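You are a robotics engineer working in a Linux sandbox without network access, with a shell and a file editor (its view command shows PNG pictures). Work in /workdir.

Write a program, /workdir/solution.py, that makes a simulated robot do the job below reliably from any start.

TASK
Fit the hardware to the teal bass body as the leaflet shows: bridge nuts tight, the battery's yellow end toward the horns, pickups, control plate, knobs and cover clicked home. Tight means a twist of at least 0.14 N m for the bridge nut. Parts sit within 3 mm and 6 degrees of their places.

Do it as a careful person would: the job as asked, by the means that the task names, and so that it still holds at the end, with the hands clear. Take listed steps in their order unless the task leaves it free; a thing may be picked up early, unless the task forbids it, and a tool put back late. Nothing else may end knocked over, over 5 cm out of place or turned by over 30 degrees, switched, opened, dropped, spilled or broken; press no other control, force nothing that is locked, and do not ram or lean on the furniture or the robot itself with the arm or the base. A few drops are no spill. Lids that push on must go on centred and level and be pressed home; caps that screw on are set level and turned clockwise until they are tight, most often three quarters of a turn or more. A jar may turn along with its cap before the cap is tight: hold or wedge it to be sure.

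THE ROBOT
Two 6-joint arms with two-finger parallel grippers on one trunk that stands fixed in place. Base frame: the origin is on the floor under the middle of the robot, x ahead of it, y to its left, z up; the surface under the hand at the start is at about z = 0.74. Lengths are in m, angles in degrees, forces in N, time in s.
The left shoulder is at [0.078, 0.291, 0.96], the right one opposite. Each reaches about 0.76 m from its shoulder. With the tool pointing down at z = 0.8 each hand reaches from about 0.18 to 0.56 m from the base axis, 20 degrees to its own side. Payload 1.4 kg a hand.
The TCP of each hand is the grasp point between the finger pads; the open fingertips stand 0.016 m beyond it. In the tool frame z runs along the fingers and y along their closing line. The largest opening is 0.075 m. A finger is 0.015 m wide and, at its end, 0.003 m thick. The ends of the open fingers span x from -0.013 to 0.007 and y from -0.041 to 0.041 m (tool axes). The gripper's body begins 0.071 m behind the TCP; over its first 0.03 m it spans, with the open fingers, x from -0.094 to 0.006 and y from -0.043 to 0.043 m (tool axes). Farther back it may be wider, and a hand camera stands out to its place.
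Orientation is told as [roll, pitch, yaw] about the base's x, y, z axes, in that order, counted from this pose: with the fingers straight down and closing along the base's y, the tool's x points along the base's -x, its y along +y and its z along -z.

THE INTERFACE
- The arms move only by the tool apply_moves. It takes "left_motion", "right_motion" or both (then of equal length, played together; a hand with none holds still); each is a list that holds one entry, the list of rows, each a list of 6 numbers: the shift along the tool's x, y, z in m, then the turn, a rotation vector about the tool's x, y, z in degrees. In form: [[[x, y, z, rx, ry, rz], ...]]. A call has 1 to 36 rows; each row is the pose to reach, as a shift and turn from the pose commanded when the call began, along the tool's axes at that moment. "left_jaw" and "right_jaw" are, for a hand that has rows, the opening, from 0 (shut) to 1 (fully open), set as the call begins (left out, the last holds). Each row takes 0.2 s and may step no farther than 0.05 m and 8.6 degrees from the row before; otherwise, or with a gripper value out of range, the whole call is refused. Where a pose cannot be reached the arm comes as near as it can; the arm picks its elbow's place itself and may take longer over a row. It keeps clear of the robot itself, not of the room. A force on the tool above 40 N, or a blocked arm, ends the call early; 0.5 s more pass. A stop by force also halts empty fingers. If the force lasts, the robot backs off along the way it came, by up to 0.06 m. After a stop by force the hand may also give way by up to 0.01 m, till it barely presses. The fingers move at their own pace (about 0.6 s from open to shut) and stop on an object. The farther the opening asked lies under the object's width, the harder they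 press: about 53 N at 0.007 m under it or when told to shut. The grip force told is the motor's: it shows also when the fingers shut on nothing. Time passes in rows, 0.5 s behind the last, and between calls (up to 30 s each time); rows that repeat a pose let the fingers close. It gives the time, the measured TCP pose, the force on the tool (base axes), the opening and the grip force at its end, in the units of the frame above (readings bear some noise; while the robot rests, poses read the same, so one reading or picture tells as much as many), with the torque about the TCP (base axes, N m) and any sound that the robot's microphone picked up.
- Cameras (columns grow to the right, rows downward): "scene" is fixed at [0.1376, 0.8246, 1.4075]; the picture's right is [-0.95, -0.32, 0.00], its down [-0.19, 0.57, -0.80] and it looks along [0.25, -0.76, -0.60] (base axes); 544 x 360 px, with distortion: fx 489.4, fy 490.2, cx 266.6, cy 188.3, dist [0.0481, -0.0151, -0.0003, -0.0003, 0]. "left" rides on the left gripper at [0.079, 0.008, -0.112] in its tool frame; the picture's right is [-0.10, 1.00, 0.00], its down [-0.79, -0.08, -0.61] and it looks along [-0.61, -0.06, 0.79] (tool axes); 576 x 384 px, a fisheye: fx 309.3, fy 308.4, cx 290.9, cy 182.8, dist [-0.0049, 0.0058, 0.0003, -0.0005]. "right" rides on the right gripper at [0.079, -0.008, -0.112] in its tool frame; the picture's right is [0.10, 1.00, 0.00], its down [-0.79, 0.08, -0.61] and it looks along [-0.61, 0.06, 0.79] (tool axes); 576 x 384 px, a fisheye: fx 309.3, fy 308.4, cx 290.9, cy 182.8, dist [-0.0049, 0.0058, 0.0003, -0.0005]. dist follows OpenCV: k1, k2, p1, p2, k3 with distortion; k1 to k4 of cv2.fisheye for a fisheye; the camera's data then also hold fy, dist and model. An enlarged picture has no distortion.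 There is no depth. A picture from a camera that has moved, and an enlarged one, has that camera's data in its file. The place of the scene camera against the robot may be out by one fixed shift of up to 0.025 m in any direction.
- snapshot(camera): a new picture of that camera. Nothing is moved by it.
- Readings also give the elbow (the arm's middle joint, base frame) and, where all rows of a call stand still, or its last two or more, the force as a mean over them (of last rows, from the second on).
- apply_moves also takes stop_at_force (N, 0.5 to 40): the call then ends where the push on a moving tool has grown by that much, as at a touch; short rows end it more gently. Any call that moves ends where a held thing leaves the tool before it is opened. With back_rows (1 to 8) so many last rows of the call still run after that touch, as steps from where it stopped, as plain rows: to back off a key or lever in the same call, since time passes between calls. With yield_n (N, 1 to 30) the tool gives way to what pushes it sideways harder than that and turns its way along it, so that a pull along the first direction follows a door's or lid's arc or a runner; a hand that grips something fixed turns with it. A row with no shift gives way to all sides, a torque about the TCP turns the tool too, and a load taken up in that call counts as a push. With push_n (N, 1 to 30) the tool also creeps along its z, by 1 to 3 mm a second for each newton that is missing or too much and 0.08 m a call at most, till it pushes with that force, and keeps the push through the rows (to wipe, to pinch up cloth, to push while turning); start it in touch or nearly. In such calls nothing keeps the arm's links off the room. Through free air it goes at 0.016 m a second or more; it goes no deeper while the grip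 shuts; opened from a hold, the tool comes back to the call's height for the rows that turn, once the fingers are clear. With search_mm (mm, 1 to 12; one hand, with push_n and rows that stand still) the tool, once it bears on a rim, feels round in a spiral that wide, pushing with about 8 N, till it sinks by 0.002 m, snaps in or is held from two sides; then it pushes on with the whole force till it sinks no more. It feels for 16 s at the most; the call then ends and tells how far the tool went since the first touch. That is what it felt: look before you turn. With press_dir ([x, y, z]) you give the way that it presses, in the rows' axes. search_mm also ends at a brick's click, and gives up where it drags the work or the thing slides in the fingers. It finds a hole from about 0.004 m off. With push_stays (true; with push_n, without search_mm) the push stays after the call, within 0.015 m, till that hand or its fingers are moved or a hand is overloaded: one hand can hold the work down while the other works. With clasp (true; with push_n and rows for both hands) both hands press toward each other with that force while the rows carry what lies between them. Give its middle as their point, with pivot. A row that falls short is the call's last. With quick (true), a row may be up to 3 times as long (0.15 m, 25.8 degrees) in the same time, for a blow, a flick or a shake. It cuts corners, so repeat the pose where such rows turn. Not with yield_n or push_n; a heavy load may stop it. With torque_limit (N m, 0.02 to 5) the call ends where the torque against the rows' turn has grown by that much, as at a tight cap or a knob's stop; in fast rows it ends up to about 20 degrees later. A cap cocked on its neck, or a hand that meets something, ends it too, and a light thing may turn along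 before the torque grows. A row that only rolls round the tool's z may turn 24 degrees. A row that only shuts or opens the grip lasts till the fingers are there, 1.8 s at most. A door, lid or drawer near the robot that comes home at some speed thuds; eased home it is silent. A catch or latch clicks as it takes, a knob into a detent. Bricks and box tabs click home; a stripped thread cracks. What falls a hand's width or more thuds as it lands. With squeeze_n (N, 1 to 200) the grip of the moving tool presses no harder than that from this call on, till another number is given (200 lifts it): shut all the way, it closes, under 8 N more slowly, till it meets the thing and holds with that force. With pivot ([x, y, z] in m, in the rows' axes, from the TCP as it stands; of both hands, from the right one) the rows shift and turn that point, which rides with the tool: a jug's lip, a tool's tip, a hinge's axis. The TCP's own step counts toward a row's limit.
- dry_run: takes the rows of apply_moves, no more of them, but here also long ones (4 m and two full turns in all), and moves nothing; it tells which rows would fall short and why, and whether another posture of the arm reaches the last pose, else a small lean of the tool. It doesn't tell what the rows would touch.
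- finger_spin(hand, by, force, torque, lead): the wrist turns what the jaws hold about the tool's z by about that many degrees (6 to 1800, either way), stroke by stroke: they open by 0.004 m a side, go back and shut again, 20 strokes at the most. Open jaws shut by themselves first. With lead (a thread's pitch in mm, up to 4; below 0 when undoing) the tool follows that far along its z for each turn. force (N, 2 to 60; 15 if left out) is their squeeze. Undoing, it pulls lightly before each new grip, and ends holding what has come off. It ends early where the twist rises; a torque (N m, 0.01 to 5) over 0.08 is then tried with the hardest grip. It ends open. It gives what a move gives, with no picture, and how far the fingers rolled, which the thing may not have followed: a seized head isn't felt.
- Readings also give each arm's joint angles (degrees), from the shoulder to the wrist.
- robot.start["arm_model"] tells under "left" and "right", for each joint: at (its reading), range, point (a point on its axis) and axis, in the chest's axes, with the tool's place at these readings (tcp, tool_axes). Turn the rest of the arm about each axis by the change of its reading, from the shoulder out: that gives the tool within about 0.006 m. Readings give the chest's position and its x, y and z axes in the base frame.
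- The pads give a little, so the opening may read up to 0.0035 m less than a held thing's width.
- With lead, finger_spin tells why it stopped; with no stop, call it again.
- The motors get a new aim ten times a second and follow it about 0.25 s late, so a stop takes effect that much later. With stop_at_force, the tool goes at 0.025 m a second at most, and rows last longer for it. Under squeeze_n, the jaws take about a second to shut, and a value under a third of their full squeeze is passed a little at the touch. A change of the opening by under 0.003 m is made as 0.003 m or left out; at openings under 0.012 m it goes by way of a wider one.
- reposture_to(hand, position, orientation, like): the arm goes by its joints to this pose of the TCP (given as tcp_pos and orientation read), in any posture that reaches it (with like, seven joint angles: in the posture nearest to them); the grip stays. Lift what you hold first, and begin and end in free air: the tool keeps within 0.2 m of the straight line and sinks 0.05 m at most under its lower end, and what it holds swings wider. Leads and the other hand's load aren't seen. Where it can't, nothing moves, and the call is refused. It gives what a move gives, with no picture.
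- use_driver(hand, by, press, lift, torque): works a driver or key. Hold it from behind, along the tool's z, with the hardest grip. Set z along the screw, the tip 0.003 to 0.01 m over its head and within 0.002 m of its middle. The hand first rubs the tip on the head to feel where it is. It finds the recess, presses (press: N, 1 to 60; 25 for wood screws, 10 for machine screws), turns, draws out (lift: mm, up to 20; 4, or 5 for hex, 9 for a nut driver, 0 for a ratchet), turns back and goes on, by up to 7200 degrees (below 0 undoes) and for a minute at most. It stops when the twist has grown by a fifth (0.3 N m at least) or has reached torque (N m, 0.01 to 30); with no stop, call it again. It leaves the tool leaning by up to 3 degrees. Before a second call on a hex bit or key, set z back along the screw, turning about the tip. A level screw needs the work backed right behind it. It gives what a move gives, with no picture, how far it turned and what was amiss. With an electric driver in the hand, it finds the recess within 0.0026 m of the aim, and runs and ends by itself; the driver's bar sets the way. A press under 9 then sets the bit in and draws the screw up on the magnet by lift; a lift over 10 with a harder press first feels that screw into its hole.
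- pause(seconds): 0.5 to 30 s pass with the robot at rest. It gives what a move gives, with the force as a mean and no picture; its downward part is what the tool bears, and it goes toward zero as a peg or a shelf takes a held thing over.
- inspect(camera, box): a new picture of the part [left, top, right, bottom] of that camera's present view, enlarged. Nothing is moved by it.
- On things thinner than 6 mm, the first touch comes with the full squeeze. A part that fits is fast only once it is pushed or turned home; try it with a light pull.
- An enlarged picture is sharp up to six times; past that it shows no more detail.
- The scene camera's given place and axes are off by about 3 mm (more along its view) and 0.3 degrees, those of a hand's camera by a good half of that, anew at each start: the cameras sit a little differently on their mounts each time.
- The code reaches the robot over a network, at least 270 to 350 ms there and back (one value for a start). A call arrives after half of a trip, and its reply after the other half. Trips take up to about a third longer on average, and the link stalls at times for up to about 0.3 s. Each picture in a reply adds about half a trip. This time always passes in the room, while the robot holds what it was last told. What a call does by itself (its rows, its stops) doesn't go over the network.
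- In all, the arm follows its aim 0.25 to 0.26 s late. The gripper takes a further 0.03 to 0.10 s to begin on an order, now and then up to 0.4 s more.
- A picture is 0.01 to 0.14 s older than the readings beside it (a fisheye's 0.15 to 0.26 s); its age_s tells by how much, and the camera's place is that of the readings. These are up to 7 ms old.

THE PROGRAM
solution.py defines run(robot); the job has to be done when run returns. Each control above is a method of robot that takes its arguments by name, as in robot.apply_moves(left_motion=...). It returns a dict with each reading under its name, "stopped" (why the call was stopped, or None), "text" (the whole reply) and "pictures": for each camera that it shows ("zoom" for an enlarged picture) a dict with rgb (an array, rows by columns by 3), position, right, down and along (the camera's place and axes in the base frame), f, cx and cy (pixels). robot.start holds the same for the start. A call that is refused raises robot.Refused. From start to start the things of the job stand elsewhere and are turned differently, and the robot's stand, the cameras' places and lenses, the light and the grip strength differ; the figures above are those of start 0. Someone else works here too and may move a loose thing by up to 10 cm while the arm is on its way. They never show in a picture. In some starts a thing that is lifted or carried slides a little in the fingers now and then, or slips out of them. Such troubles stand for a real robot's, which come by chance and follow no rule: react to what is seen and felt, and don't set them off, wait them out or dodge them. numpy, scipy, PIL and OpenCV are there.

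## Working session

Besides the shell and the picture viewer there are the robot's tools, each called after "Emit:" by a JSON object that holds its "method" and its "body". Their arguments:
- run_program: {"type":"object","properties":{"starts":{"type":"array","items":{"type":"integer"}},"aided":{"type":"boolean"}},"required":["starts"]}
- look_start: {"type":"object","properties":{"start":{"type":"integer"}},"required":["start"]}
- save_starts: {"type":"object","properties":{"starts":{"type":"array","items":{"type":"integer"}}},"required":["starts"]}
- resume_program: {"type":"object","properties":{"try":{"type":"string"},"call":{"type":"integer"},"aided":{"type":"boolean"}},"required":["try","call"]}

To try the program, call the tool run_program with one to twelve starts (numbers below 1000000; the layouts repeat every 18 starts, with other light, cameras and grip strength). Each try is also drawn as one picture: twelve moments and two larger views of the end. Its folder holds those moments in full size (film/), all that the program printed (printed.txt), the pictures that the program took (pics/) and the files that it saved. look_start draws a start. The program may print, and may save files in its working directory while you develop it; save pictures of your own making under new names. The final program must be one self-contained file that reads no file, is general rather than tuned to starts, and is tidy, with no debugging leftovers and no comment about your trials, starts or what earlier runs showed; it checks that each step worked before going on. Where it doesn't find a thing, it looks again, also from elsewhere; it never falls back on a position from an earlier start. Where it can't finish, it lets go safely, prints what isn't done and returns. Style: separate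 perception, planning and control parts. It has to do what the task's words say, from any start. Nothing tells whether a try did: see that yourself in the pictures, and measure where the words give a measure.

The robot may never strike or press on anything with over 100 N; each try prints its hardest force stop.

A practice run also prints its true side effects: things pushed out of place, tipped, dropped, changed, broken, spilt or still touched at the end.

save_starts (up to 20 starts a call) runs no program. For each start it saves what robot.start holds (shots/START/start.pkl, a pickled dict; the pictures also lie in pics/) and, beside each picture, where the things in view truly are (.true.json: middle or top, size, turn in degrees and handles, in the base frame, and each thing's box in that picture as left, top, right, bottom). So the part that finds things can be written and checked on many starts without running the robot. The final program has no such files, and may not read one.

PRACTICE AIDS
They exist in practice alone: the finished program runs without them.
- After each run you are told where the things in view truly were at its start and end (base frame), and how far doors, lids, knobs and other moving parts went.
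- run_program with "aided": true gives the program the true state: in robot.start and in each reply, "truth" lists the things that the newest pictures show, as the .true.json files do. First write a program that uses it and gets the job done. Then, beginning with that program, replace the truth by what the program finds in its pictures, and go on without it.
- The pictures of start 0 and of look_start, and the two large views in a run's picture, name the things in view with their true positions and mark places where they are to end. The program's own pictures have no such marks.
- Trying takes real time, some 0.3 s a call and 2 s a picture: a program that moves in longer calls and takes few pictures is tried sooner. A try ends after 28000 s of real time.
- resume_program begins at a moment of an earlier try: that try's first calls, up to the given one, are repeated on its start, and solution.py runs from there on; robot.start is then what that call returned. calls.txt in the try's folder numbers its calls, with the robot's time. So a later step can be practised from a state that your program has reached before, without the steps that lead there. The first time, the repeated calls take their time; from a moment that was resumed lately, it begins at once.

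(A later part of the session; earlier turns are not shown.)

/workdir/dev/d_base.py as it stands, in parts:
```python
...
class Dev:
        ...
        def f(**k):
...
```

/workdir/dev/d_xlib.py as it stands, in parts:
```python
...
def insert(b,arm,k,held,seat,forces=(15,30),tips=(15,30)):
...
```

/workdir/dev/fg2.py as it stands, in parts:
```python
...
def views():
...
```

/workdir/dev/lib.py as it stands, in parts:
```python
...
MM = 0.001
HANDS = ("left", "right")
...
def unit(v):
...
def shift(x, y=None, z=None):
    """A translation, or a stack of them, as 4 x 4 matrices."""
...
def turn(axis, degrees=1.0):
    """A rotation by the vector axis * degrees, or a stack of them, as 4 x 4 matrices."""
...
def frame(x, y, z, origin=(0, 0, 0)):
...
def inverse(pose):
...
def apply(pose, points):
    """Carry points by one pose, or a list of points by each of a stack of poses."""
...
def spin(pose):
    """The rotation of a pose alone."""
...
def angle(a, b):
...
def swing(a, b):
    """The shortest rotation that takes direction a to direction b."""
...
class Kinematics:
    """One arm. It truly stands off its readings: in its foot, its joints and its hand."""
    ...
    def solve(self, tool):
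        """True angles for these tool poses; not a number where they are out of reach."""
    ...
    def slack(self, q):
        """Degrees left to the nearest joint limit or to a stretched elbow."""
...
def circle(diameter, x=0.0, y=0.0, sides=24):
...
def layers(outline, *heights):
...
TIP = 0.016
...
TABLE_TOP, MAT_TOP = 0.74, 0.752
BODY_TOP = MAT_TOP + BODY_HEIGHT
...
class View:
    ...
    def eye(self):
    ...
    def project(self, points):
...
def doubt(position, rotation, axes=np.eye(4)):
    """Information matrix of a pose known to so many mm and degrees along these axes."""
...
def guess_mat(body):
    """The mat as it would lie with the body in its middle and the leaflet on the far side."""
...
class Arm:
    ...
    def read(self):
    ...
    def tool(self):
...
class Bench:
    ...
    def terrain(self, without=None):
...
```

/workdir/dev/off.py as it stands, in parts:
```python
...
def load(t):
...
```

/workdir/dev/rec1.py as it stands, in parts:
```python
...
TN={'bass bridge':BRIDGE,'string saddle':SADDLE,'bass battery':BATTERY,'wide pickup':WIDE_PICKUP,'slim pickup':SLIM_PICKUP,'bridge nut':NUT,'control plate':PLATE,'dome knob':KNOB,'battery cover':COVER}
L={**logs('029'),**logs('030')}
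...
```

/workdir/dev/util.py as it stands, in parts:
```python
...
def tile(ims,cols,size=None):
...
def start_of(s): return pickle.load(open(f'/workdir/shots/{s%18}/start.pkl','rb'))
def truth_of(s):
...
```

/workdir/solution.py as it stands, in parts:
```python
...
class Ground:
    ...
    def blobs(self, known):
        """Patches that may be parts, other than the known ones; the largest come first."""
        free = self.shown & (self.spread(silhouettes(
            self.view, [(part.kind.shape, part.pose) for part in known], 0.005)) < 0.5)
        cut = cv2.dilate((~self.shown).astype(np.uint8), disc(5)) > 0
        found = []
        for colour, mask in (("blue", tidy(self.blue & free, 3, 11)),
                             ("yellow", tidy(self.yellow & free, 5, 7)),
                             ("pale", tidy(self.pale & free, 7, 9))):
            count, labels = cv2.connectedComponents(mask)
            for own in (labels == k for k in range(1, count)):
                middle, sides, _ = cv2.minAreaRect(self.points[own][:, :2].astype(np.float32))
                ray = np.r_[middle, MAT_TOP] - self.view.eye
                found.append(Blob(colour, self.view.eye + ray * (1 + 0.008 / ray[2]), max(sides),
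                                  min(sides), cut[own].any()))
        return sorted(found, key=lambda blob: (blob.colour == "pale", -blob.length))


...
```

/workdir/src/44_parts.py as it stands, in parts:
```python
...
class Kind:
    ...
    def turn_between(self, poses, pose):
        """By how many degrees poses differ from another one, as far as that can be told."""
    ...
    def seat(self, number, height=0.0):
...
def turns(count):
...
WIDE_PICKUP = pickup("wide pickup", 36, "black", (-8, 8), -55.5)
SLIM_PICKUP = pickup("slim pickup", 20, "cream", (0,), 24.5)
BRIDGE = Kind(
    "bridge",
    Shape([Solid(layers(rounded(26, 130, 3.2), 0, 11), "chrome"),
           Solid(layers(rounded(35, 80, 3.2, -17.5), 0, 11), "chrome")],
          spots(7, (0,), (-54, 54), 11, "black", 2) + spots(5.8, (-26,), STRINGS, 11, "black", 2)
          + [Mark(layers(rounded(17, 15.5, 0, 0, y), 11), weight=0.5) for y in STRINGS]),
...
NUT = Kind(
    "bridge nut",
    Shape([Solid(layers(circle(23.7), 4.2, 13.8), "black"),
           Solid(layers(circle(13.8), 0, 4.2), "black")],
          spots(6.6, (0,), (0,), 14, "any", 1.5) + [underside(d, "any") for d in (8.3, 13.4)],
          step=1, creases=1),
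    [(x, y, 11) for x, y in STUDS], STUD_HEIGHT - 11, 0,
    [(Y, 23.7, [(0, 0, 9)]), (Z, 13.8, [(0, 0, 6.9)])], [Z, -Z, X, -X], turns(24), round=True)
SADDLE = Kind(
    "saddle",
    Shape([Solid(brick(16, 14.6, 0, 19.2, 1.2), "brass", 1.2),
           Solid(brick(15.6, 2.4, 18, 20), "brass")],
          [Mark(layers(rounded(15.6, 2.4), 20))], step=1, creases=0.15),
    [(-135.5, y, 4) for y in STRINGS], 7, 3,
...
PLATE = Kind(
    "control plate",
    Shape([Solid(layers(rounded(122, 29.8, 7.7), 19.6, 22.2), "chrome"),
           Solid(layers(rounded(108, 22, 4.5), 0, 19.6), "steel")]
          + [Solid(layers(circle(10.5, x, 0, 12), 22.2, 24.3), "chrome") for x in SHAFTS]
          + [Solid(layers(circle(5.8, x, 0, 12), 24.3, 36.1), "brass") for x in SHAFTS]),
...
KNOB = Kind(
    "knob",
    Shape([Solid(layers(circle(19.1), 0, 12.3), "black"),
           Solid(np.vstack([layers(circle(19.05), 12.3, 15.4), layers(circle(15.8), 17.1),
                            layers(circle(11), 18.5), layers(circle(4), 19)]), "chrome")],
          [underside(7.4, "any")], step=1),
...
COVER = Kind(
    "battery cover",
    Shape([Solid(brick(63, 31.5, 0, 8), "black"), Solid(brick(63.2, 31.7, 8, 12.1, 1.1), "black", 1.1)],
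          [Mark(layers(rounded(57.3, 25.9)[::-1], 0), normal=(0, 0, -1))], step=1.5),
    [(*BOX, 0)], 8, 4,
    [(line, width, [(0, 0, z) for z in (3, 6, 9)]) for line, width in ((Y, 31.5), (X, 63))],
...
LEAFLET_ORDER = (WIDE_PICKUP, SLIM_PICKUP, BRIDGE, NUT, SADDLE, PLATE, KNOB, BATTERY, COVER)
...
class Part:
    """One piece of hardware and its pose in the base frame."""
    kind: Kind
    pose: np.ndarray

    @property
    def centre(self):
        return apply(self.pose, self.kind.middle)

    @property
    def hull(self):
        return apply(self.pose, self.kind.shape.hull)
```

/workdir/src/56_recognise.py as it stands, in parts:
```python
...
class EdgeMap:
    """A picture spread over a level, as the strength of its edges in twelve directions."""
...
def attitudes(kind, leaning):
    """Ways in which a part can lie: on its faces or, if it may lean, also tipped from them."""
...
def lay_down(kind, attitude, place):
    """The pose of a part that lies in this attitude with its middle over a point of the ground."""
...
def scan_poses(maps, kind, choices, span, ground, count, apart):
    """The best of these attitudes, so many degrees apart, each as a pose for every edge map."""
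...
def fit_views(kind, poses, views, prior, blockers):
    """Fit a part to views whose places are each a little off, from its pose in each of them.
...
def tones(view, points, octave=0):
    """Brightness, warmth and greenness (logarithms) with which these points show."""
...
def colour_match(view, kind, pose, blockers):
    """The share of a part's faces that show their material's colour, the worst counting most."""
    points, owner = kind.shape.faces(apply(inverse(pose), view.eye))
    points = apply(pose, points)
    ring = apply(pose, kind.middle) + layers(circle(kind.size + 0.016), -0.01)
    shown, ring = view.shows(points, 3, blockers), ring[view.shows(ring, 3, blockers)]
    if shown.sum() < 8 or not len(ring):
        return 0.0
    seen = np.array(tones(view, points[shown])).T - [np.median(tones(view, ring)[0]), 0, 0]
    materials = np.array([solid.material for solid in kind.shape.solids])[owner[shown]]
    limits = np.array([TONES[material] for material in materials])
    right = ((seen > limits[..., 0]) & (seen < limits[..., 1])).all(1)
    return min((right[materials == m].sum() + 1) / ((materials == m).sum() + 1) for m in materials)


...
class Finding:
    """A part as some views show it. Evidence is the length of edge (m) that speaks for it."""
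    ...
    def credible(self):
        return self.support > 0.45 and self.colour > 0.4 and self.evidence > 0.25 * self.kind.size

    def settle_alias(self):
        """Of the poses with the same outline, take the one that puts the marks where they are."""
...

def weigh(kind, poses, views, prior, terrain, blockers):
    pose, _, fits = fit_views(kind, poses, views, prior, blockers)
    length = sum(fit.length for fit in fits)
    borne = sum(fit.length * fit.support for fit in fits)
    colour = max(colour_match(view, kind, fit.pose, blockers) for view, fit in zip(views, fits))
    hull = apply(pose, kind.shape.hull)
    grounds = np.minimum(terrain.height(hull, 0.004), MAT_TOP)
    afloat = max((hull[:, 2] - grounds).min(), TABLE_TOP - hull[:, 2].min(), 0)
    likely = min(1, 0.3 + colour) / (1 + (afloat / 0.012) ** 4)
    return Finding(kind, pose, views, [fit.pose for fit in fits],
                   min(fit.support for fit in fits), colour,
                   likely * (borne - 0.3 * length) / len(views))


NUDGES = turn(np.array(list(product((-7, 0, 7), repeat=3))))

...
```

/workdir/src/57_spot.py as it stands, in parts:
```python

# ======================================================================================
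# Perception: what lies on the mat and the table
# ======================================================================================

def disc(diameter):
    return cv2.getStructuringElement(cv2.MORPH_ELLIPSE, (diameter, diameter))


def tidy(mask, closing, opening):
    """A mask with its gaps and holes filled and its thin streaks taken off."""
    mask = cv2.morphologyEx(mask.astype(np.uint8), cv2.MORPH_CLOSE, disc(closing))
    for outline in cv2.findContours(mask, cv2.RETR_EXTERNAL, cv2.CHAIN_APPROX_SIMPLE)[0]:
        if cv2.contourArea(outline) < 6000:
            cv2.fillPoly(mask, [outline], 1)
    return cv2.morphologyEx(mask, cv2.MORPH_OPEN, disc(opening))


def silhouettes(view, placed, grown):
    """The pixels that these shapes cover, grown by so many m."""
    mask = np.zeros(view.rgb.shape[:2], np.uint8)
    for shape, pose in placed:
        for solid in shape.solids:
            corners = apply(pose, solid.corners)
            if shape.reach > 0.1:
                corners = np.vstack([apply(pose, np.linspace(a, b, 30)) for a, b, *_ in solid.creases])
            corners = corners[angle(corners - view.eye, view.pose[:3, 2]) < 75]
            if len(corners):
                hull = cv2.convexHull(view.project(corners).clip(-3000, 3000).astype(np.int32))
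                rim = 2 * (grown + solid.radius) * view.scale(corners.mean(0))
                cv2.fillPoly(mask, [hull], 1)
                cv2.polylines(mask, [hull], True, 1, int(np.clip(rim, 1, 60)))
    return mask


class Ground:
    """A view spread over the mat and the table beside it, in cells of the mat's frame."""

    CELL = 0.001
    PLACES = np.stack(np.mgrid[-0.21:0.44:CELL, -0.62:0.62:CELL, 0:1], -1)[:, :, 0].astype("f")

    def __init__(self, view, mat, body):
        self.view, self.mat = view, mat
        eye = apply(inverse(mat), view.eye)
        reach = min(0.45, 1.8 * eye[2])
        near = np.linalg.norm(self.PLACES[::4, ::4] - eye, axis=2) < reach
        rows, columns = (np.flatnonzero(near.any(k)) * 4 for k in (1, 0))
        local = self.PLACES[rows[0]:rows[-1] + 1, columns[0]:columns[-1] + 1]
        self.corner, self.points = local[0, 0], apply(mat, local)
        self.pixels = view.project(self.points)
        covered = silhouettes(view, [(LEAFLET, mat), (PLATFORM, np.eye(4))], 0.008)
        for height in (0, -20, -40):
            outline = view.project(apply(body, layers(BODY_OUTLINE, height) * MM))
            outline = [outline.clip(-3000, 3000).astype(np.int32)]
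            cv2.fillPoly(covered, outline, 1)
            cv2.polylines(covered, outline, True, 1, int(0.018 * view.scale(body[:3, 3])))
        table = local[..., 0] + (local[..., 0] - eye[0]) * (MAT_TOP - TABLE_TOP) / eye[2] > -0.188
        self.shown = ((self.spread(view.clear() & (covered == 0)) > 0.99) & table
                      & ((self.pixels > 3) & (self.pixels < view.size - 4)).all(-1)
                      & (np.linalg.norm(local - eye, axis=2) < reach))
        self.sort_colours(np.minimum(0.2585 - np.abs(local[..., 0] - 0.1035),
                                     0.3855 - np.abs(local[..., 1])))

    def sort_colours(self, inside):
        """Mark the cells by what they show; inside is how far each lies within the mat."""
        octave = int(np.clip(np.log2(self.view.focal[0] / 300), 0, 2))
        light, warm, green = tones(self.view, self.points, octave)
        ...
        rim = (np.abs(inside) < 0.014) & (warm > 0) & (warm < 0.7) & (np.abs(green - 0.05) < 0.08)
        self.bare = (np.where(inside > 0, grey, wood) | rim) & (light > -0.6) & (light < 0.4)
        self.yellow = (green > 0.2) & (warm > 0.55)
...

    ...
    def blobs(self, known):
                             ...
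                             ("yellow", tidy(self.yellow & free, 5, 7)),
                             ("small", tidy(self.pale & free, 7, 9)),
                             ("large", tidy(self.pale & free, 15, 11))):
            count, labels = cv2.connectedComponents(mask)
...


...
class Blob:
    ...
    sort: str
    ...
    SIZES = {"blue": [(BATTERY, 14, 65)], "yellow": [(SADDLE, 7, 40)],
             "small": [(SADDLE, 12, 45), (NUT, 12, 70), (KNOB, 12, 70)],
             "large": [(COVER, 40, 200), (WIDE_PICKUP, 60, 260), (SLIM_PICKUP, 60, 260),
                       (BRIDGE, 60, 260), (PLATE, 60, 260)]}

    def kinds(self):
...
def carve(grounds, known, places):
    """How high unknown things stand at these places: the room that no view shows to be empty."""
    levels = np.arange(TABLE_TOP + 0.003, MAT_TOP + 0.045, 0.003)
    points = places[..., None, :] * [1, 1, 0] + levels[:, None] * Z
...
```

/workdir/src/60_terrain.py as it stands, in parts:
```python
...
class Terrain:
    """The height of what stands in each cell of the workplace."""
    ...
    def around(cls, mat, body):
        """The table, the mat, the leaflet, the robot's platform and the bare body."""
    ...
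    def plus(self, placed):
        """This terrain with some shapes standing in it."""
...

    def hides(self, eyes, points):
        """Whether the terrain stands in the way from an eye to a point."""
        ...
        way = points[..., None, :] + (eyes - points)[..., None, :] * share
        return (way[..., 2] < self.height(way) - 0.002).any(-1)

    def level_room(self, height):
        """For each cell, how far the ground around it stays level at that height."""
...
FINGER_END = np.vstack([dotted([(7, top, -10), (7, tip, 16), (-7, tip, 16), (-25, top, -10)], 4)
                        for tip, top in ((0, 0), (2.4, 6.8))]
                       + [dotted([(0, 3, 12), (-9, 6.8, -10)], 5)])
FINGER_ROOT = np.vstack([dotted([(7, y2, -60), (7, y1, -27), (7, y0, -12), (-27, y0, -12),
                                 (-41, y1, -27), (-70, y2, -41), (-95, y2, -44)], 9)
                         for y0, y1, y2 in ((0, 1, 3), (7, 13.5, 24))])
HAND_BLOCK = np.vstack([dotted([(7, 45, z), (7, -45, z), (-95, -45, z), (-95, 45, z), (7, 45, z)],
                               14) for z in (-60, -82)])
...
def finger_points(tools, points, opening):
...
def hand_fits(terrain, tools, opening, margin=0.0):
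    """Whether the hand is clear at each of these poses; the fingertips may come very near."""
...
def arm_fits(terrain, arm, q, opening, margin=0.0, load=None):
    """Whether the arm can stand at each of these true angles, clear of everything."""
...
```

View /tmp/a.png

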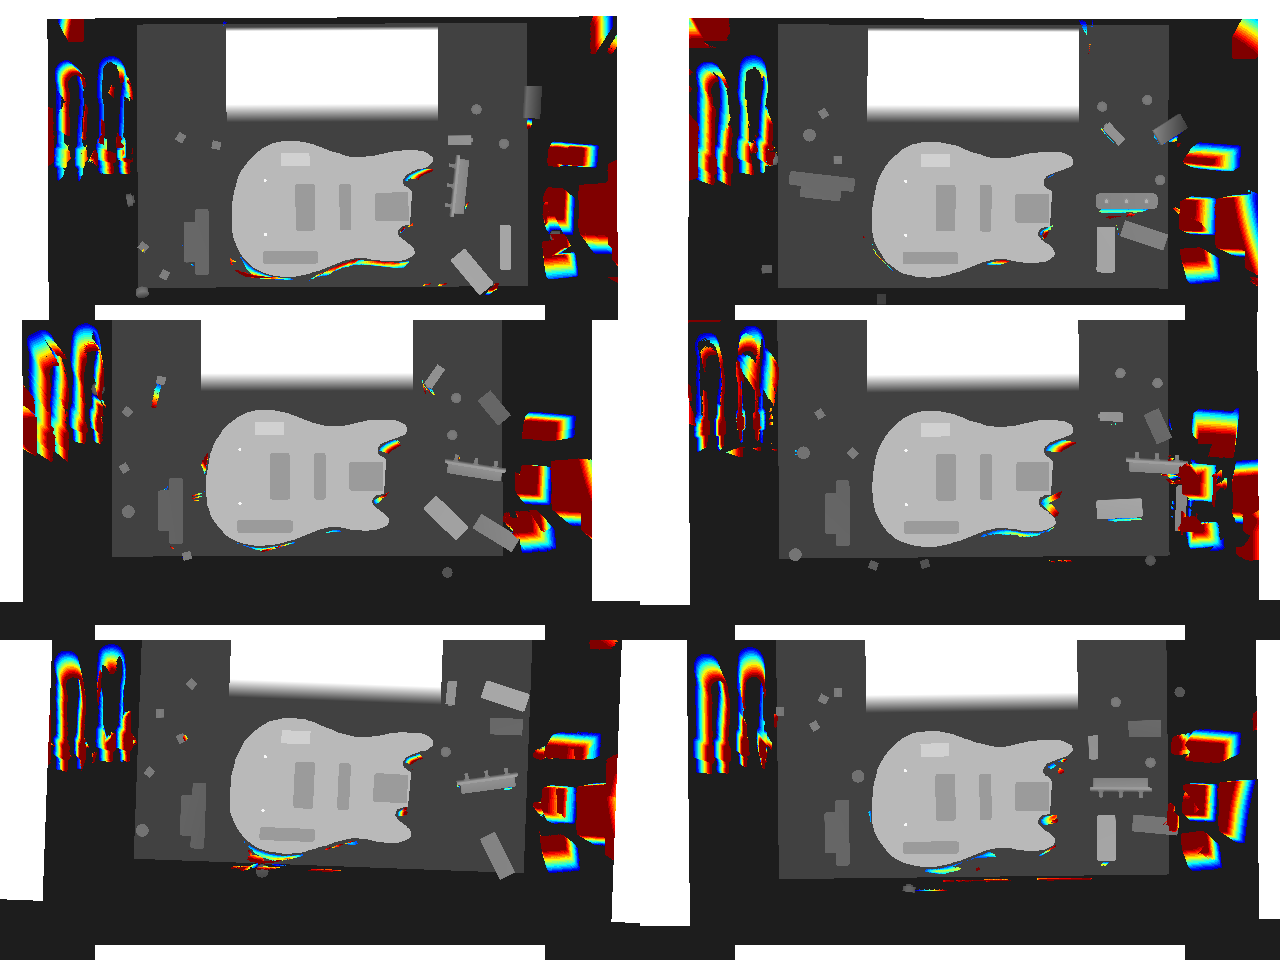

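```bash
cd /workdir && python3 - <<'E'
p='src/57_spot.py';s=open(p).read()
s=s.replace('''"small": [(SADDLE, 12, 45), (NUT, 12, 70), (KNOB, 12, 70)],
             "large": [(COVER, 40, 200), (WIDE_PICKUP, 60, 260), (SLIM_PICKUP, 60, 260),
                       (BRIDGE, 60, 260), (PLATE, 60, 260)]}
''','''"broken": [(COVER, 40, 200), (WIDE_PICKUP, 60, 260), (SLIM_PICKUP, 60, 260),
                        (BRIDGE, 60, 260), (PLATE, 60, 260)]}
    SIZES["pale"] = [(SADDLE, 12, 45), (NUT, 12, 70), (KNOB, 12, 70)] + SIZES["broken"]
''').replace('("small", tidy','("pale", tidy').replace('("large", tidy','("broken", tidy')
s=s.replace("(light > -0.6) & (light < 0.4)","(light > -1) & (light < 0.4)").replace("np.arange(TABLE_TOP + 0.003, MAT_TOP + 0.045, 0.003)","TABLE_TOP + np.arange(3, 34, 3) * MM")
s=s.replace('''        self.sort_colours(np.minimum(0.2585 - np.abs(local[..., 0] - 0.1035),
                                     0.3855 - np.abs(local[..., 1])))
''','''        self.sort_colours(within_mat(local))
''').replace('''class Ground:''','''def within_mat(points):
    """How far these points of the mat's frame lie within its rim."""
    return np.minimum(0.2585 - np.abs(points[..., 0] - 0.1035), 0.3855 - np.abs(points[..., 1]))


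class Ground:''')
open(p,'w').write(s)

p='src/56_recognise.py';s=open(p).read()
s=s.replace('''    seen = np.array(tones(view, points[shown])).T - [np.median(tones(view, ring)[0]), 0, 0]
''','''    light, warm, _ = tones(view, ring)
    seen = np.array(tones(view, points[shown])).T - [np.median(light + 0.6 * (warm < -0.3)), 0, 0]
''')
s=s.replace("self.evidence > 0.25 * self.kind.size","self.evidence > 0.45 * self.kind.size")
i=s.index('def weigh(');j=s.index('NUDGES =')
s=s[:i]+'''def weigh(kind, poses, views, prior, terrain, top):
    """Fit a part, and judge the result; it should rest on the terrain, at that level at most."""
    blockers = [(terrain, np.eye(4), 0.0)]
    pose, _, fits = fit_views(kind, poses, views, prior, blockers)
    length = sum(fit.length for fit in fits)
    borne = sum(fit.length * fit.support for fit in fits)
    colour = max(colour_match(view, kind, fit.pose, blockers) for view, fit in zip(views, fits))
    hull = apply(pose, kind.shape.hull)
    grounds = np.minimum(terrain.height(hull, 0.004), top)
    afloat = max((hull[:, 2] - grounds).min(), TABLE_TOP - hull[:, 2].min(), 0)
    likely = min(1, 0.3 + colour) / (1 + (afloat / 0.012) ** 4)
    return Finding(kind, pose, views, [fit.pose for fit in fits],
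                   min(fit.support for fit in fits), colour,
                   likely * (borne - 0.3 * length) / len(views))


NUDGES = turn(np.array(list(product((-7, 0, 7), repeat=3))))


def recognise(kind, views, point, span, terrain):
    """The pose near a point in which a part of this kind best explains the views."""
    top = BODY_TOP if point[2] > BODY_TOP - 0.005 else MAT_TOP
    grounds = terrain.height(point + layers(circle(kind.size / 2 + 2 * span, sides=8), 0))
    grounds = np.minimum(grounds, top) if top == MAT_TOP else np.array([top])
    ground, even = (grounds.min() + grounds.max()) / 2, grounds.min() > top - 0.002
    maps = [EdgeMap(view, view.ground(view.project(point), ground + 0.012),
                    span + 0.62 * kind.size + 0.01, max(0.55 * MM, kind.size / 110))
            for view in views]

    def best_of(choices, count, apart, rotation):
        prior = doubt((10, 10, 3 if even else 6), rotation)
        return max((weigh(kind, poses, views, prior, terrain, top)
                    for poses in scan_poses(maps, kind, choices, span, ground, count, apart)),
                   key=lambda finding: finding.evidence)

    best = best_of(attitudes(kind, False), 4, 12, (1, 1, 8))
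    if best.support < (0.5 if even else 0.72) and best.colour > 0.15:
        leaning = best_of(attitudes(kind, True), 5, 25, 12)
        nudged = best_of(NUDGES @ spin(leaning.pose), 3, 5, 6)
        best = max(best, leaning, nudged, key=lambda f: f.evidence * (1 if f is best else 0.9))
    best.settle_alias()
    return best


'''
open(p,'w').write(s)

p='src/60_terrain.py';s=open(p).read()
s=s.replace('''    def hides(self, eyes, points):''','''    def hides(self, eyes, points, margin=0.0):''').replace("self.height(way) - 0.002).any(-1)","self.height(way) + margin - 0.002).any(-1)")
open(p,'w').write(s)

p='src/44_parts.py';s=open(p).read()
s=s.replace("[(Y, 23.7, [(0, 0, 9)]), (Z","[(Y, 23.7, [(0, 0, 9), (0, 0, 6)]), (Z")
s=s.replace('''    """One piece of hardware and its pose in the base frame."""
    kind: Kind
    pose: np.ndarray
''','''    """One piece of hardware, its pose in the base frame and how well pictures bore that out."""
    kind: Kind
    pose: np.ndarray
    support: float = 1.0
    studied: bool = False
''')
open(p,'w').write(s)

p='src/64_grasps.py';s=open(p).read()
s='''# ======================================================================================
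# Planning: grasps, and the way of a part to its seat
# ======================================================================================

PAD = MM * np.array([(x, 0, z) for z in np.arange(14, -11, -1.3)
                     for x in np.arange(6.5, -6.9 - 0.715 * (15 - z), -1.3)])
HOVER, WIDE, NARROW, RELEASE = 0.035, 0.011, 0.006, 0.005


@dataclass
class Grasps:
    """Poses of the tool in a part's frame, the widths that they hold and how poorly."""
    tool: np.ndarray
    width: np.ndarray
    cost: np.ndarray


@cache
def grasps_of(kind):
    rows = []
    for line, width, points in kind.grips:
        for side, point, bite in product((1, -1), points, (0.5, 3.5, 7, 12)):
            start = np.roll(line, 1)
            tools = (frame(np.cross(side * line, start), side * line, start, np.array(point) * MM)
                     @ turn(Y, np.arange(0, 360, 7.5)) @ shift(0, 0, bite * MM - TIP))
            touch = kind.shape.depth(finger_points(tools, PAD, (width - 1.4) * MM)) > 0
            touch = touch.reshape(len(tools), 2, -1)
            count = touch.sum(2)
            middle = touch @ PAD / np.maximum(count, 1)[..., None]
            spread = np.sqrt((touch * ((PAD - middle[:, :, None]) ** 2).sum(-1)).sum(2)
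                             / np.maximum(count, 1)).min(1)
            weight = apply(inverse(tools), kind.middle[None])[:, 0]
            lever = np.linalg.norm((weight - middle.mean(1))[:, ::2], axis=1)
            hand = np.concatenate([apply(tools, HAND_BLOCK)] + [
                finger_points(tools, np.vstack([FINGER_END, FINGER_ROOT]), (width + more) * MM)
                for more in (1, 9)], 1)
            clear = kind.shape.depth(hand).max(1) < -0.3 * MM
            depth = TIP - np.where(touch, PAD[:, 2], TIP).min(2).max(1)
            cost = ((2.5 * MM + 0.08 * lever) / np.maximum(spread, 1e-5)
                    + 4 * MM / np.maximum(depth, 1e-5))
            for k in np.flatnonzero(clear & (count.min(1) >= 8) & (cost < 3.5)):
                rows.append((tools[k], width * MM, cost[k]))
    return Grasps(*(np.array(column) for column in zip(*rows)))


def upward(tools):
    """The steepest direction along which the fingers can come and go without sweeping sideways."""
    line = tools[..., :3, 1]
    return unit(Z - line * line[..., 2:])


def hovering(tools, height=HOVER):
    return shift(upward(tools) * height) @ tools


def stance_costs(terrain, arm, tools, opening):
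    """How awkward it is to come down to each pose; infinite if it can't be done.

    Without an arm, only the hand is judged.
    """
    shape, opening = tools.shape[:-2], np.broadcast_to(opening, tools.shape[:-2]).ravel()
    tools = tools.reshape(-1, 4, 4)
    costs = (angle(tools[:, :3, 2], -Z) / 55) ** 2 + 3 * np.abs(tools[:, 2, 1])
    fits = (np.abs(tools[:, 2, 1]) < 0.55) & (tools[:, 2, 2] < 0.1)
    for height, margin in ((0, 0), (HOVER, 0.004)):
        poses, keep = hovering(tools[fits], height), np.flatnonzero(fits)
        if arm is None:
            fits[keep] = hand_fits(terrain, poses, opening[keep], margin)
        else:
            q = arm.solve(poses)
            costs[keep] += 2 / np.maximum(arm.slack(q), 1)
            fits[keep] = arm_fits(terrain, arm, q, opening[keep], margin) & (arm.slack(q) > 3)
    costs[fits] += 0.8 * ~hand_fits(terrain, tools[fits], opening[fits], 0.002)
    return np.where(fits, costs, np.inf).reshape(shape)


def cheapest(costs, tools):
    """The least cost along the first axis, and the tool's pose that goes with it."""
    best, index = costs.argmin(0), np.arange(costs.shape[1])
    return costs[best, index], tools[best, index]


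def best_stances(terrain, arm, kind, pose, spare):
    """For each grasp of a part in this pose or a twin of it, the least cost and the tool's pose."""
    grasps = grasps_of(kind)
    tools = pose @ kind.twins[:, None] @ grasps.tool
    return cheapest(stance_costs(terrain, arm, tools, grasps.width + spare), tools)


class Rest:
    """A part lying on one of its faces on open ground at the origin, and each grasp's costs there.

    It can be set down somewhat tipped about the closing line, as long as it falls onto that face.
    """

    ORIGIN = np.array([0.4, 0.0, 0.0])

    def __init__(self, kind, up):
        grasps, hull = grasps_of(kind), kind.shape.hull - kind.middle
        self.pose = lay_down(kind, swing(up, Z), np.zeros(3))
        ground = Terrain(np.zeros(Terrain.GRID.shape, np.float32))
        self.take_cost, self.take = best_stances(ground, None, kind, self.pose, WIDE)

        def heights(attitudes):
            return -(attitudes[..., 2, :3] @ hull.T).min(-1)

        tips = np.arange(1, 46.0)
        rising = np.diff(heights(turn(np.array([X, -X, Y, -Y])[:, None], tips) @ self.pose)) > 0
        self.unsteadiness = 0.0 if kind.round else 12 / (1 + np.cumprod(rising, 1).sum(1).min())
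        poses = self.pose @ kind.twins[:, None] @ np.tile(np.eye(4), (len(grasps.cost), 1, 1))
        even = np.abs((poses @ grasps.tool)[..., 2, 1]) < 0.03
        twin = np.where(even, (poses @ grasps.tool)[..., 2, 2], 9).argmin(0)
        poses, even = poses[twin, np.arange(len(twin))], even.any(0)
        lines, costs, tools = (poses @ grasps.tool)[:, :3, 1], [], []
        for tip in (0, -4, 4, -8, 8, -15, 15):
            far, farther = (heights(turn(lines, share * tip) @ poses) for share in (2, 2.2))
            tipped = spin(turn(lines, tip) @ poses)
            tools.append(shift(0, 0, heights(tipped)) @ tipped @ shift(-kind.middle) @ grasps.tool)
            cost = stance_costs(ground, None, tools[-1], grasps.width + WIDE) + abs(tip) / 10
            costs.append(np.where(even & (farther >= far), cost + self.unsteadiness, np.inf))
        self.put_cost, self.put = cheapest(np.array(costs), np.array(tools))


@cache
def rests_of(kind):
    rests = []
    for up in kind.faces:
        if all(kind.turn_between(swing(up, Z), rest.pose) > 5 or angle(up, rest.pose[2, :3]) < 175
               or abs(up[2]) > 0.5 for rest in rests):
            rests.append(Rest(kind, up))
    return rests


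def free_spots(terrain, count=10):
    """Level places on the mat and on the body, spread out and with much room about them."""
    spots, points = [], Terrain.GRID.points(0)[::3, ::3]
    for height, number in ((MAT_TOP, count - 4), (BODY_TOP, 4)):
        room = terrain.level_room(height)[::3, ::3]
        away = np.linalg.norm((points - [0.38, 0, 0]) * [1, 0.4, 0], axis=2)
        worth = np.where(room > 0.018, np.minimum(room, 0.06) - 0.15 * away, -np.inf)
        for _ in range(number):
            if np.isfinite(worth.max()):
                best = points[np.unravel_index(worth.argmax(), worth.shape)]
                worth[np.linalg.norm(points - best, axis=2) < 0.06] = -np.inf
                spots.append(best + height * Z)
    return np.array(spots).reshape(-1, 3)


def resting_places(terrain, kind, rest, spots):
    """Frames at these spots in which the part would lie well supported and clear of all else."""
    places = (shift(spots)[:, None] @ turns(24)).reshape(-1, 4, 4)
    skin = apply(rest.pose, np.vstack([kind.shape.hull, kind.shape.skin]))
    floor = places[:, 2, 3, None]
    feet = apply(places, skin[skin[:, 2] < 0.001] * 1.1 + 0.003 * unit(skin[skin[:, 2] < 0.001]))
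    return places[(terrain.height(apply(places, skin), 0.01) < floor + 0.001).all(1)
                  & (terrain.height(feet) > floor - 0.001).all(1)]


@dataclass
class Carry:
    """Take a part with the tool at one pose and bring it to another, where it then lies so."""
    cost: float
    hand: str
    grasp: np.ndarray
    width: float
    spare: float
    pick: np.ndarray
    place: np.ndarray
    rest: np.ndarray = None


def seat_stances(terrain, arm, kind, seat):
    """For each grasp, the cost of putting the part into its seat, and the tool's pose when home."""
    raised = shift(0, 0, kind.let_go * MM)
    costs, tools = best_stances(terrain, arm, kind, raised @ seat, RELEASE)
    tools, fits = inverse(raised) @ tools, np.isfinite(costs)
    costs[fits] += 0.4 * ~hand_fits(terrain, tools[fits], grasps_of(kind).width[fits] + RELEASE)
    return 1.5 * costs, tools


def plan_carry(terrain, arms, part, seat, extra=3.0, choice=16):
    """The first carry on the part's best way to its seat; each further one costs so much extra.

    Where no grasp serves both ends, the part is set down in between, to be taken anew.
    """
    kind, grasps, hands = part.kind, grasps_of(part.kind), list(arms)
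    seat_cost, seat_tool = map(np.array, zip(*(seat_stances(terrain, arms[hand], kind, seat)
                                               for hand in hands)))
    wide, narrow = ([np.array(column) for column in zip(*(
        best_stances(terrain, arms[hand], kind, part.pose, spare) for hand in hands))]
        for spare in (WIDE, NARROW))
    tight = narrow[0] + 1 < wide[0]
    pick_cost = np.where(tight, narrow[0] + 1, wide[0]) + grasps.cost

    def carry(cost, h, g, place, rest=None):
        return Carry(cost, hands[h], grasps.tool[g], grasps.width[g],
                     NARROW if tight[h, g] else WIDE, (narrow if tight[h, g] else wide)[1][h, g],
                     place, rest)

    def shortlist(costs):
        order = np.argsort(costs, axis=1)[:, :choice]
        return [(h, row[np.isfinite(costs[h, row])]) for h, row in enumerate(order)]

    h, g = np.unravel_index((pick_cost + seat_cost).argmin(), pick_cost.shape)
    best = carry((pick_cost + seat_cost)[h, g], h, g, seat_tool[h, g])
    if best.cost < pick_cost.min() + seat_cost.min() + extra + 1:
        return best

    rests, onward = rests_of(kind), seat_cost
    for _ in range(3):
        for rest in rests:
            remaining = (rest.take_cost + grasps.cost + onward).min() + extra
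            onward = np.minimum(onward, rest.put_cost + remaining + 1)
    spots = free_spots(terrain)
    for rest in rests:
        places = resting_places(terrain, kind, rest, spots)
        second = np.full(len(places), np.inf)
        for h, gs in shortlist(rest.take_cost + grasps.cost + onward):
            costs = stance_costs(terrain, arms[hands[h]], places[:, None] @ rest.take[gs],
                                 grasps.width[gs] + WIDE) + grasps.cost[gs] + onward[h, gs]
            second = np.minimum(second, costs.min(1, initial=np.inf) + extra)
        places, second = places[np.isfinite(second)], second[np.isfinite(second)]
        for h, gs in shortlist(pick_cost + rest.put_cost):
            tools = places[:, None] @ rest.put[gs]
            bare = (angle(rest.put[gs, :3, 2], -Z) / 55) ** 2
            costs = (stance_costs(terrain, arms[hands[h]], tools, grasps.width[gs] + WIDE)
                     + pick_cost[h, gs] + rest.put_cost[gs] - bare + second[:, None])
            if costs.size and costs.min() < best.cost:
                n, k = np.unravel_index(costs.argmin(), costs.shape)
                best = carry(costs[n, k], h, gs[k], tools[n, k], places[n] @ rest.pose)
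    return best


'''
s=s.replace('''    ORIGIN = np.array([0.4, 0.0, 0.0])

''','')
s=s.replace('''    rests = []
    for up in kind.faces:
        if all(kind.turn_between(swing(up, Z), rest.pose) > 5 or angle(up, rest.pose[2, :3]) < 175
               or abs(up[2]) > 0.5 for rest in rests):
            rests.append(Rest(kind, up))
    return rests
''','''    return [Rest(kind, up) for up in kind.faces]
''')
open(p,'w').write(s)
p='src/44_parts.py';s=open(p).read()
s=s.replace("[Z, -Z, X, -X], turns(24)","[Z, -Z, X], turns(24)")
open(p,'w').write(s)
E
python3 dev/build.py; cd dev; cat > pl1.py <<'E'
import sys;sys.path.insert(0,'/workdir/dev')
from util import *
from rec1 import L,TN,Pool
R=pickle.load(open('/tmp/rec1.pkl','rb'));K={k.name:k for k in LEAFLET_ORDER}
def pitch(t): return int(np.degrees(np.arcsin(t[2,0])))
def job(s):
    if s in L:
        l=L[s];body,mat=l['body'],l['mat'];loose=[Part(K[r['kind']],r['pose']) for r in R if r['s']==s]
    else:
        T=truth_of(s);t=[t for t in T if t['name']=='bass body'][0];body=shift(*t['centre'][:2],BODY_TOP)@turn(Z,t['yaw'])@shift(.0016,.0029,0);mat=guess_mat(body)
        loose=[Part(TN[t['name']],shift(t['centre'])@turn(Z,t['yaw'])@turn(X if t['name'] in('control plate','dome knob','bridge nut') else Y,t['tilt'])@shift(-TN[t['name']].middle)) for t in T if t['name'] in TN]
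    bare=Terrain.around(mat,body);arms={h:Kinematics(start_of(s),h) for h in HANDS};fitted=[];out=[];T0=time.time()
    for k in LEAFLET_ORDER:
        for n in range(len(k.seats)):
            ps=[p for p in loose if p.kind is k]
            if not ps: continue
            p=ps[0];seat=body@k.seat(n);line='%s%d T%d:'%(k.name[:9],n,angle(p.pose[:3,2],Z));t0=time.time()
            for i in range(6):
                T=bare.plus([(q.kind.shape,q.pose) for q in loose+fitted if q is not p and not(q.kind is k is SADDLE and q in fitted)])
                c=plan_carry(T,arms,p,seat)
                if not np.isfinite(c.cost): line+=' NONE';break
                line+=' %s%.0f w%.0f %d>%d'%(c.hand[0],c.cost,c.width*1e3,pitch(c.pick),pitch(c.place))
                if c.rest is None: break
                p.pose=c.rest;line+=' %s,'%('B' if c.rest[2,3]>.785 else 'M')
            loose.remove(p);fitted.append(Part(k,seat))
            if i or 'NONE' in line or c.cost>7: out.append(line+' (%.0fs)'%(time.time()-t0))
    return '%d %.0fs: '%(s,time.time()-T0)+' | '.join(out)
if __name__=='__main__':
    for o in Pool(2).imap(job,list(map(int,sys.argv[1:])) or list(L)): print(o)
E
export OMP_NUM_THREADS=1 OPENBLAS_NUM_THREADS=1; timeout 560 python3 pl1.py
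```

```text
2 15s: bridge nu0 T56: l10 w24 18>-14 M, l4 w24 -52>37 (3s) | control p0 T78: NONE (2s)
7 16s: slim pick0 T90: r10 w32 37>-52 B, r3 w20 44>-45 (3s) | saddle0 T88: NONE (2s) | saddle3 T88: l8 w15 28>-52 M, l1 w16 -7>-7 (1s) | battery0 T0: r6 w17 -7>-7 B, l2 w17 0>0 (2s)
18 9s: slim pick0 T91: r10 w32 36>-52 B, r3 w20 44>-45 (3s) | bridge nu1 T152: l11 w24 27>-37 B, l4 w24 -44>45 (1s) | control p0 T78: NONE (0s) | knob2 T179: r10 w19 -52>33 B, l3 w19 -52>37 (2s) | battery0 T0: r8 w48 -37>-37 B, l2 w17 15>15 (1s)
21 4s: slim pick0 T179: r10 w20 -45>45 B, r3 w20 44>-45 (1s) | control p0 T78: NONE (0s) | knob1 T0: NONE (1s) | battery0 T0: r7 w17 -7>-7 B, l3 w17 15>15 (1s)
23 8s: wide pick0 T0: NONE (1s) | slim pick0 T89: r10 w32 -44>45 B, l3 w20 44>-45 (1s) | control p0 T78: NONE (0s) | knob0 T179: r10 w19 -52>29 B, l3 w19 -52>37 (1s) | knob1 T179: r10 w19 -52>29 B, l3 w19 -52>37 (2s)
26 5s: slim pick0 T89: r10 w32 29>-60 B, r3 w20 44>-44 (1s) | saddle0 T90: NONE (1s) | control p0 T78: NONE (0s) | battery0 T0: r7 w17 15>15 B, r2 w17 -15>-15 (1s)
27 4s: slim pick0 T117: NONE (0s) | bridge0 T0: l6 w48 7>7 M, l1 w48 -7>-7 (0s) | saddle0 T90: l15 w20 0>0 M, l8 w16 -52>33 M, l1 w16 0>0 (1s)
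29 5s: slim pick0 T89: r10 w32 -45>45 B, l3 w20 37>-52 (1s) | control p0 T78: NONE (0s) | battery c0 T1: r9 w32 -45>-45 M, r3 w63 -37>-37 (1s)
31 2s: slim pick0 T89: r11 w32 -45>44 B, l4 w20 29>-60 (1s)
34 7s: slim pick0 T90: r10 w32 22>-63 B, r3 w20 52>-37 (1s) | bridge nu0 T89: l8 w14 0>0 M, l4 w24 -44>45 (1s) | saddle0 T0: l9 w15 -37>-37 M, l1 w16 -7>-7 (1s) | saddle3 T0: l7 w15 -22>-22 M, l2 w16 -7>-7 (1s) | control p0 T77: r9 w46 -55>22 M, r2 w46 -15>-14 (0s) | knob0 T179: r10 w19 -52>33 B, l3 w19 -52>37 (1s)
```

```bash
cd /workdir/dev; cat > pl2.py <<'E'
from pl1 import *
for s,k,i in((2,PLATE,0),(18,PLATE,0),(7,SADDLE,0),(21,KNOB,1),(23,WIDE_PICKUP,0),(26,SADDLE,0),(27,SLIM_PICKUP,0)):
    l=L[s];body,mat=l['body'],l['mat'];loose=[Part(K[r['kind']],r['pose']) for r in R if r['s']==s]
    p=[p for p in loose if p.kind is k][i];bare=Terrain.around(mat,body);arms={h:Kinematics(start_of(s),h) for h in HANDS}
    T=bare.plus([(q.kind.shape,q.pose) for q in loose if q is not p and LEAFLET_ORDER.index(q.kind)>=LEAFLET_ORDER.index(k)])
    print(s,k.name,p.centre*1e3,'z axis',p.pose[:3,2],'low %.1f'%(p.hull[:,2].min()*1e3),'mat',apply(inverse(mat),p.centre)*1e3)
    print('   hand',np.isfinite(best_stances(T,None,k,p.pose,NARROW)[0]).sum(),[np.isfinite(best_stances(T,a,k,p.pose,NARROW)[0]).sum() for a in arms.values()],'seat',[np.isfinite(seat_stances(T,a,k,body@k.seat(i))[0]).sum() for a in arms.values()])
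    sp=free_spots(T);print('   rests',[(np.isfinite(r.take_cost).sum(),np.isfinite(r.put_cost).sum(),round(r.unsteadiness,1),len(resting_places(T,k,r,sp))) for r in rests_of(k)])
g=grasps_of(PLATE);m=g.width>.04;print(g.cost[m],[int(angle(t[:3,2],-Z)) for t in g.tool[m]],rests_of(PLATE)[1].take_cost[m],rests_of(PLATE)[0].put_cost[m])
E
python3 pl2.py 2>&1 | sed 's/np.int64//g;s/np.float64//g'
```

```text
2 control plate [ 387.76 -272.34  767.24] z axis [0.1  0.98 0.2 ] low 752.6 mat [  40.98 -246.92   15.24]
   hand 90 [(0), (43)] seat [(83), (62)]
   rests [((132), (180), (0.4), 86), ((88), (26), (0.4), 87)]
18 control plate [ 465.73 -310.44  766.96] z axis [ 0.97 -0.15  0.2 ] low 751.6 mat [  17.41 -335.81   14.96]
   hand 91 [(0), (78)] seat [(86), (50)]
   rests [((132), (180), (0.4), 94), ((88), (26), (0.4), 95)]
7 saddle [161.44 157.41 743.92] z axis [-1.    0.01  0.03] low 736.3 mat [-182.54  183.26   -8.08]
   hand 0 [(0), (0)] seat [(268), (202)]
   rests [((190), (322), (0.3), 240), ((142), (230), (1.7), 240), ((164), (312), (0.3), 240), ((208), (418), (0.3), 240)]
21 knob [ 278.98 -380.97  749.54] z axis [-0.    0.01  1.  ] low 740.0 mat [-169.54 -352.14   -2.46]
   hand 0 [(0), (0)] seat [(132), (136)]
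   rests [((42), (82), 0.0, 240), ((66), (96), 0.0, 240), ((396), (480), 0.0, 240)]
23 wide pickup [ 647.81 -370.79  769.8 ] z axis [-0.  0.  1.] low 753.7 mat [ 192.8  -340.58   17.8 ]
   hand 457 [(0), (0)] seat [(75), (59)]
   rests [((404), (578), (0.3), 77), ((270), (538), (0.3), 76), ((400), (562), (0.3), 80), ((1449), (1718), (0.6), 227)]
26 saddle [221.05 -58.24 745.61] z axis [-0.88 -0.47 -0.01] low 738.4 mat [-176.2    66.76   -6.39]
   hand 0 [(0), (0)] seat [(268), (248)]
   rests [((190), (322), (0.3), 240), ((142), (230), (1.7), 240), ((164), (312), (0.3), 240), ((208), (418), (0.3), 240)]
27 slim pickup [ 219.41 -219.02  757.55] z axis [-0.89 -0.02 -0.46] low 741.6 mat [-173.81 -197.45    5.55]
   hand 0 [(0), (0)] seat [(95), (116)]
   rests [((404), (578), (0.4), 142), ((270), (538), (0.4), 142), ((232), (530), (0.3), 121), ((1453), (1684), (1.3), 240)]
[2.99 2.8  2.76 2.66 2.66 2.83 2.75 2.83 2.66 2.66 2.76 2.8  2.99 1.83 1.74 1.98 1.93 1.98 1.74 1.83 2.99 2.8  2.76 2.66 2.66 2.83 2.75 2.83 2.66 2.66 2.76 2.8  2.99
 1.83 1.74 1.98 1.93 1.98 1.74 1.83] [45, 37, 30, 22, 14, 7, 0, 7, 14, 22, 30, 37, 44, 22, 14, 7, 0, 7, 14, 22, 45, 37, 30, 22, 14, 7, 0, 7, 14, 22, 29, 37, 44, 22, 14, 7, 0, 7, 14, 22] [0.38  inf  inf  inf  inf  inf  inf  inf  inf 1.85 0.79 0.56 0.38  inf  inf  inf  inf  inf  inf 1.85 0.38  inf  inf  inf  inf  inf  inf  inf  inf 1.85 0.79 0.56 0.38
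  inf  inf  inf  inf  inf  inf 1.85] [1.06 0.85 0.68 0.55 0.46 0.41 0.39 0.41 0.46 0.55 0.68 0.85 1.34 0.55 0.46 0.41 0.39 0.41 0.46 0.55 1.06 0.85 0.68 0.55 0.46 0.41 0.39 0.41 0.46 0.55 0.68 0.85 1.34
 0.55 0.46 0.41 0.39 0.41 0.46 0.55]
```

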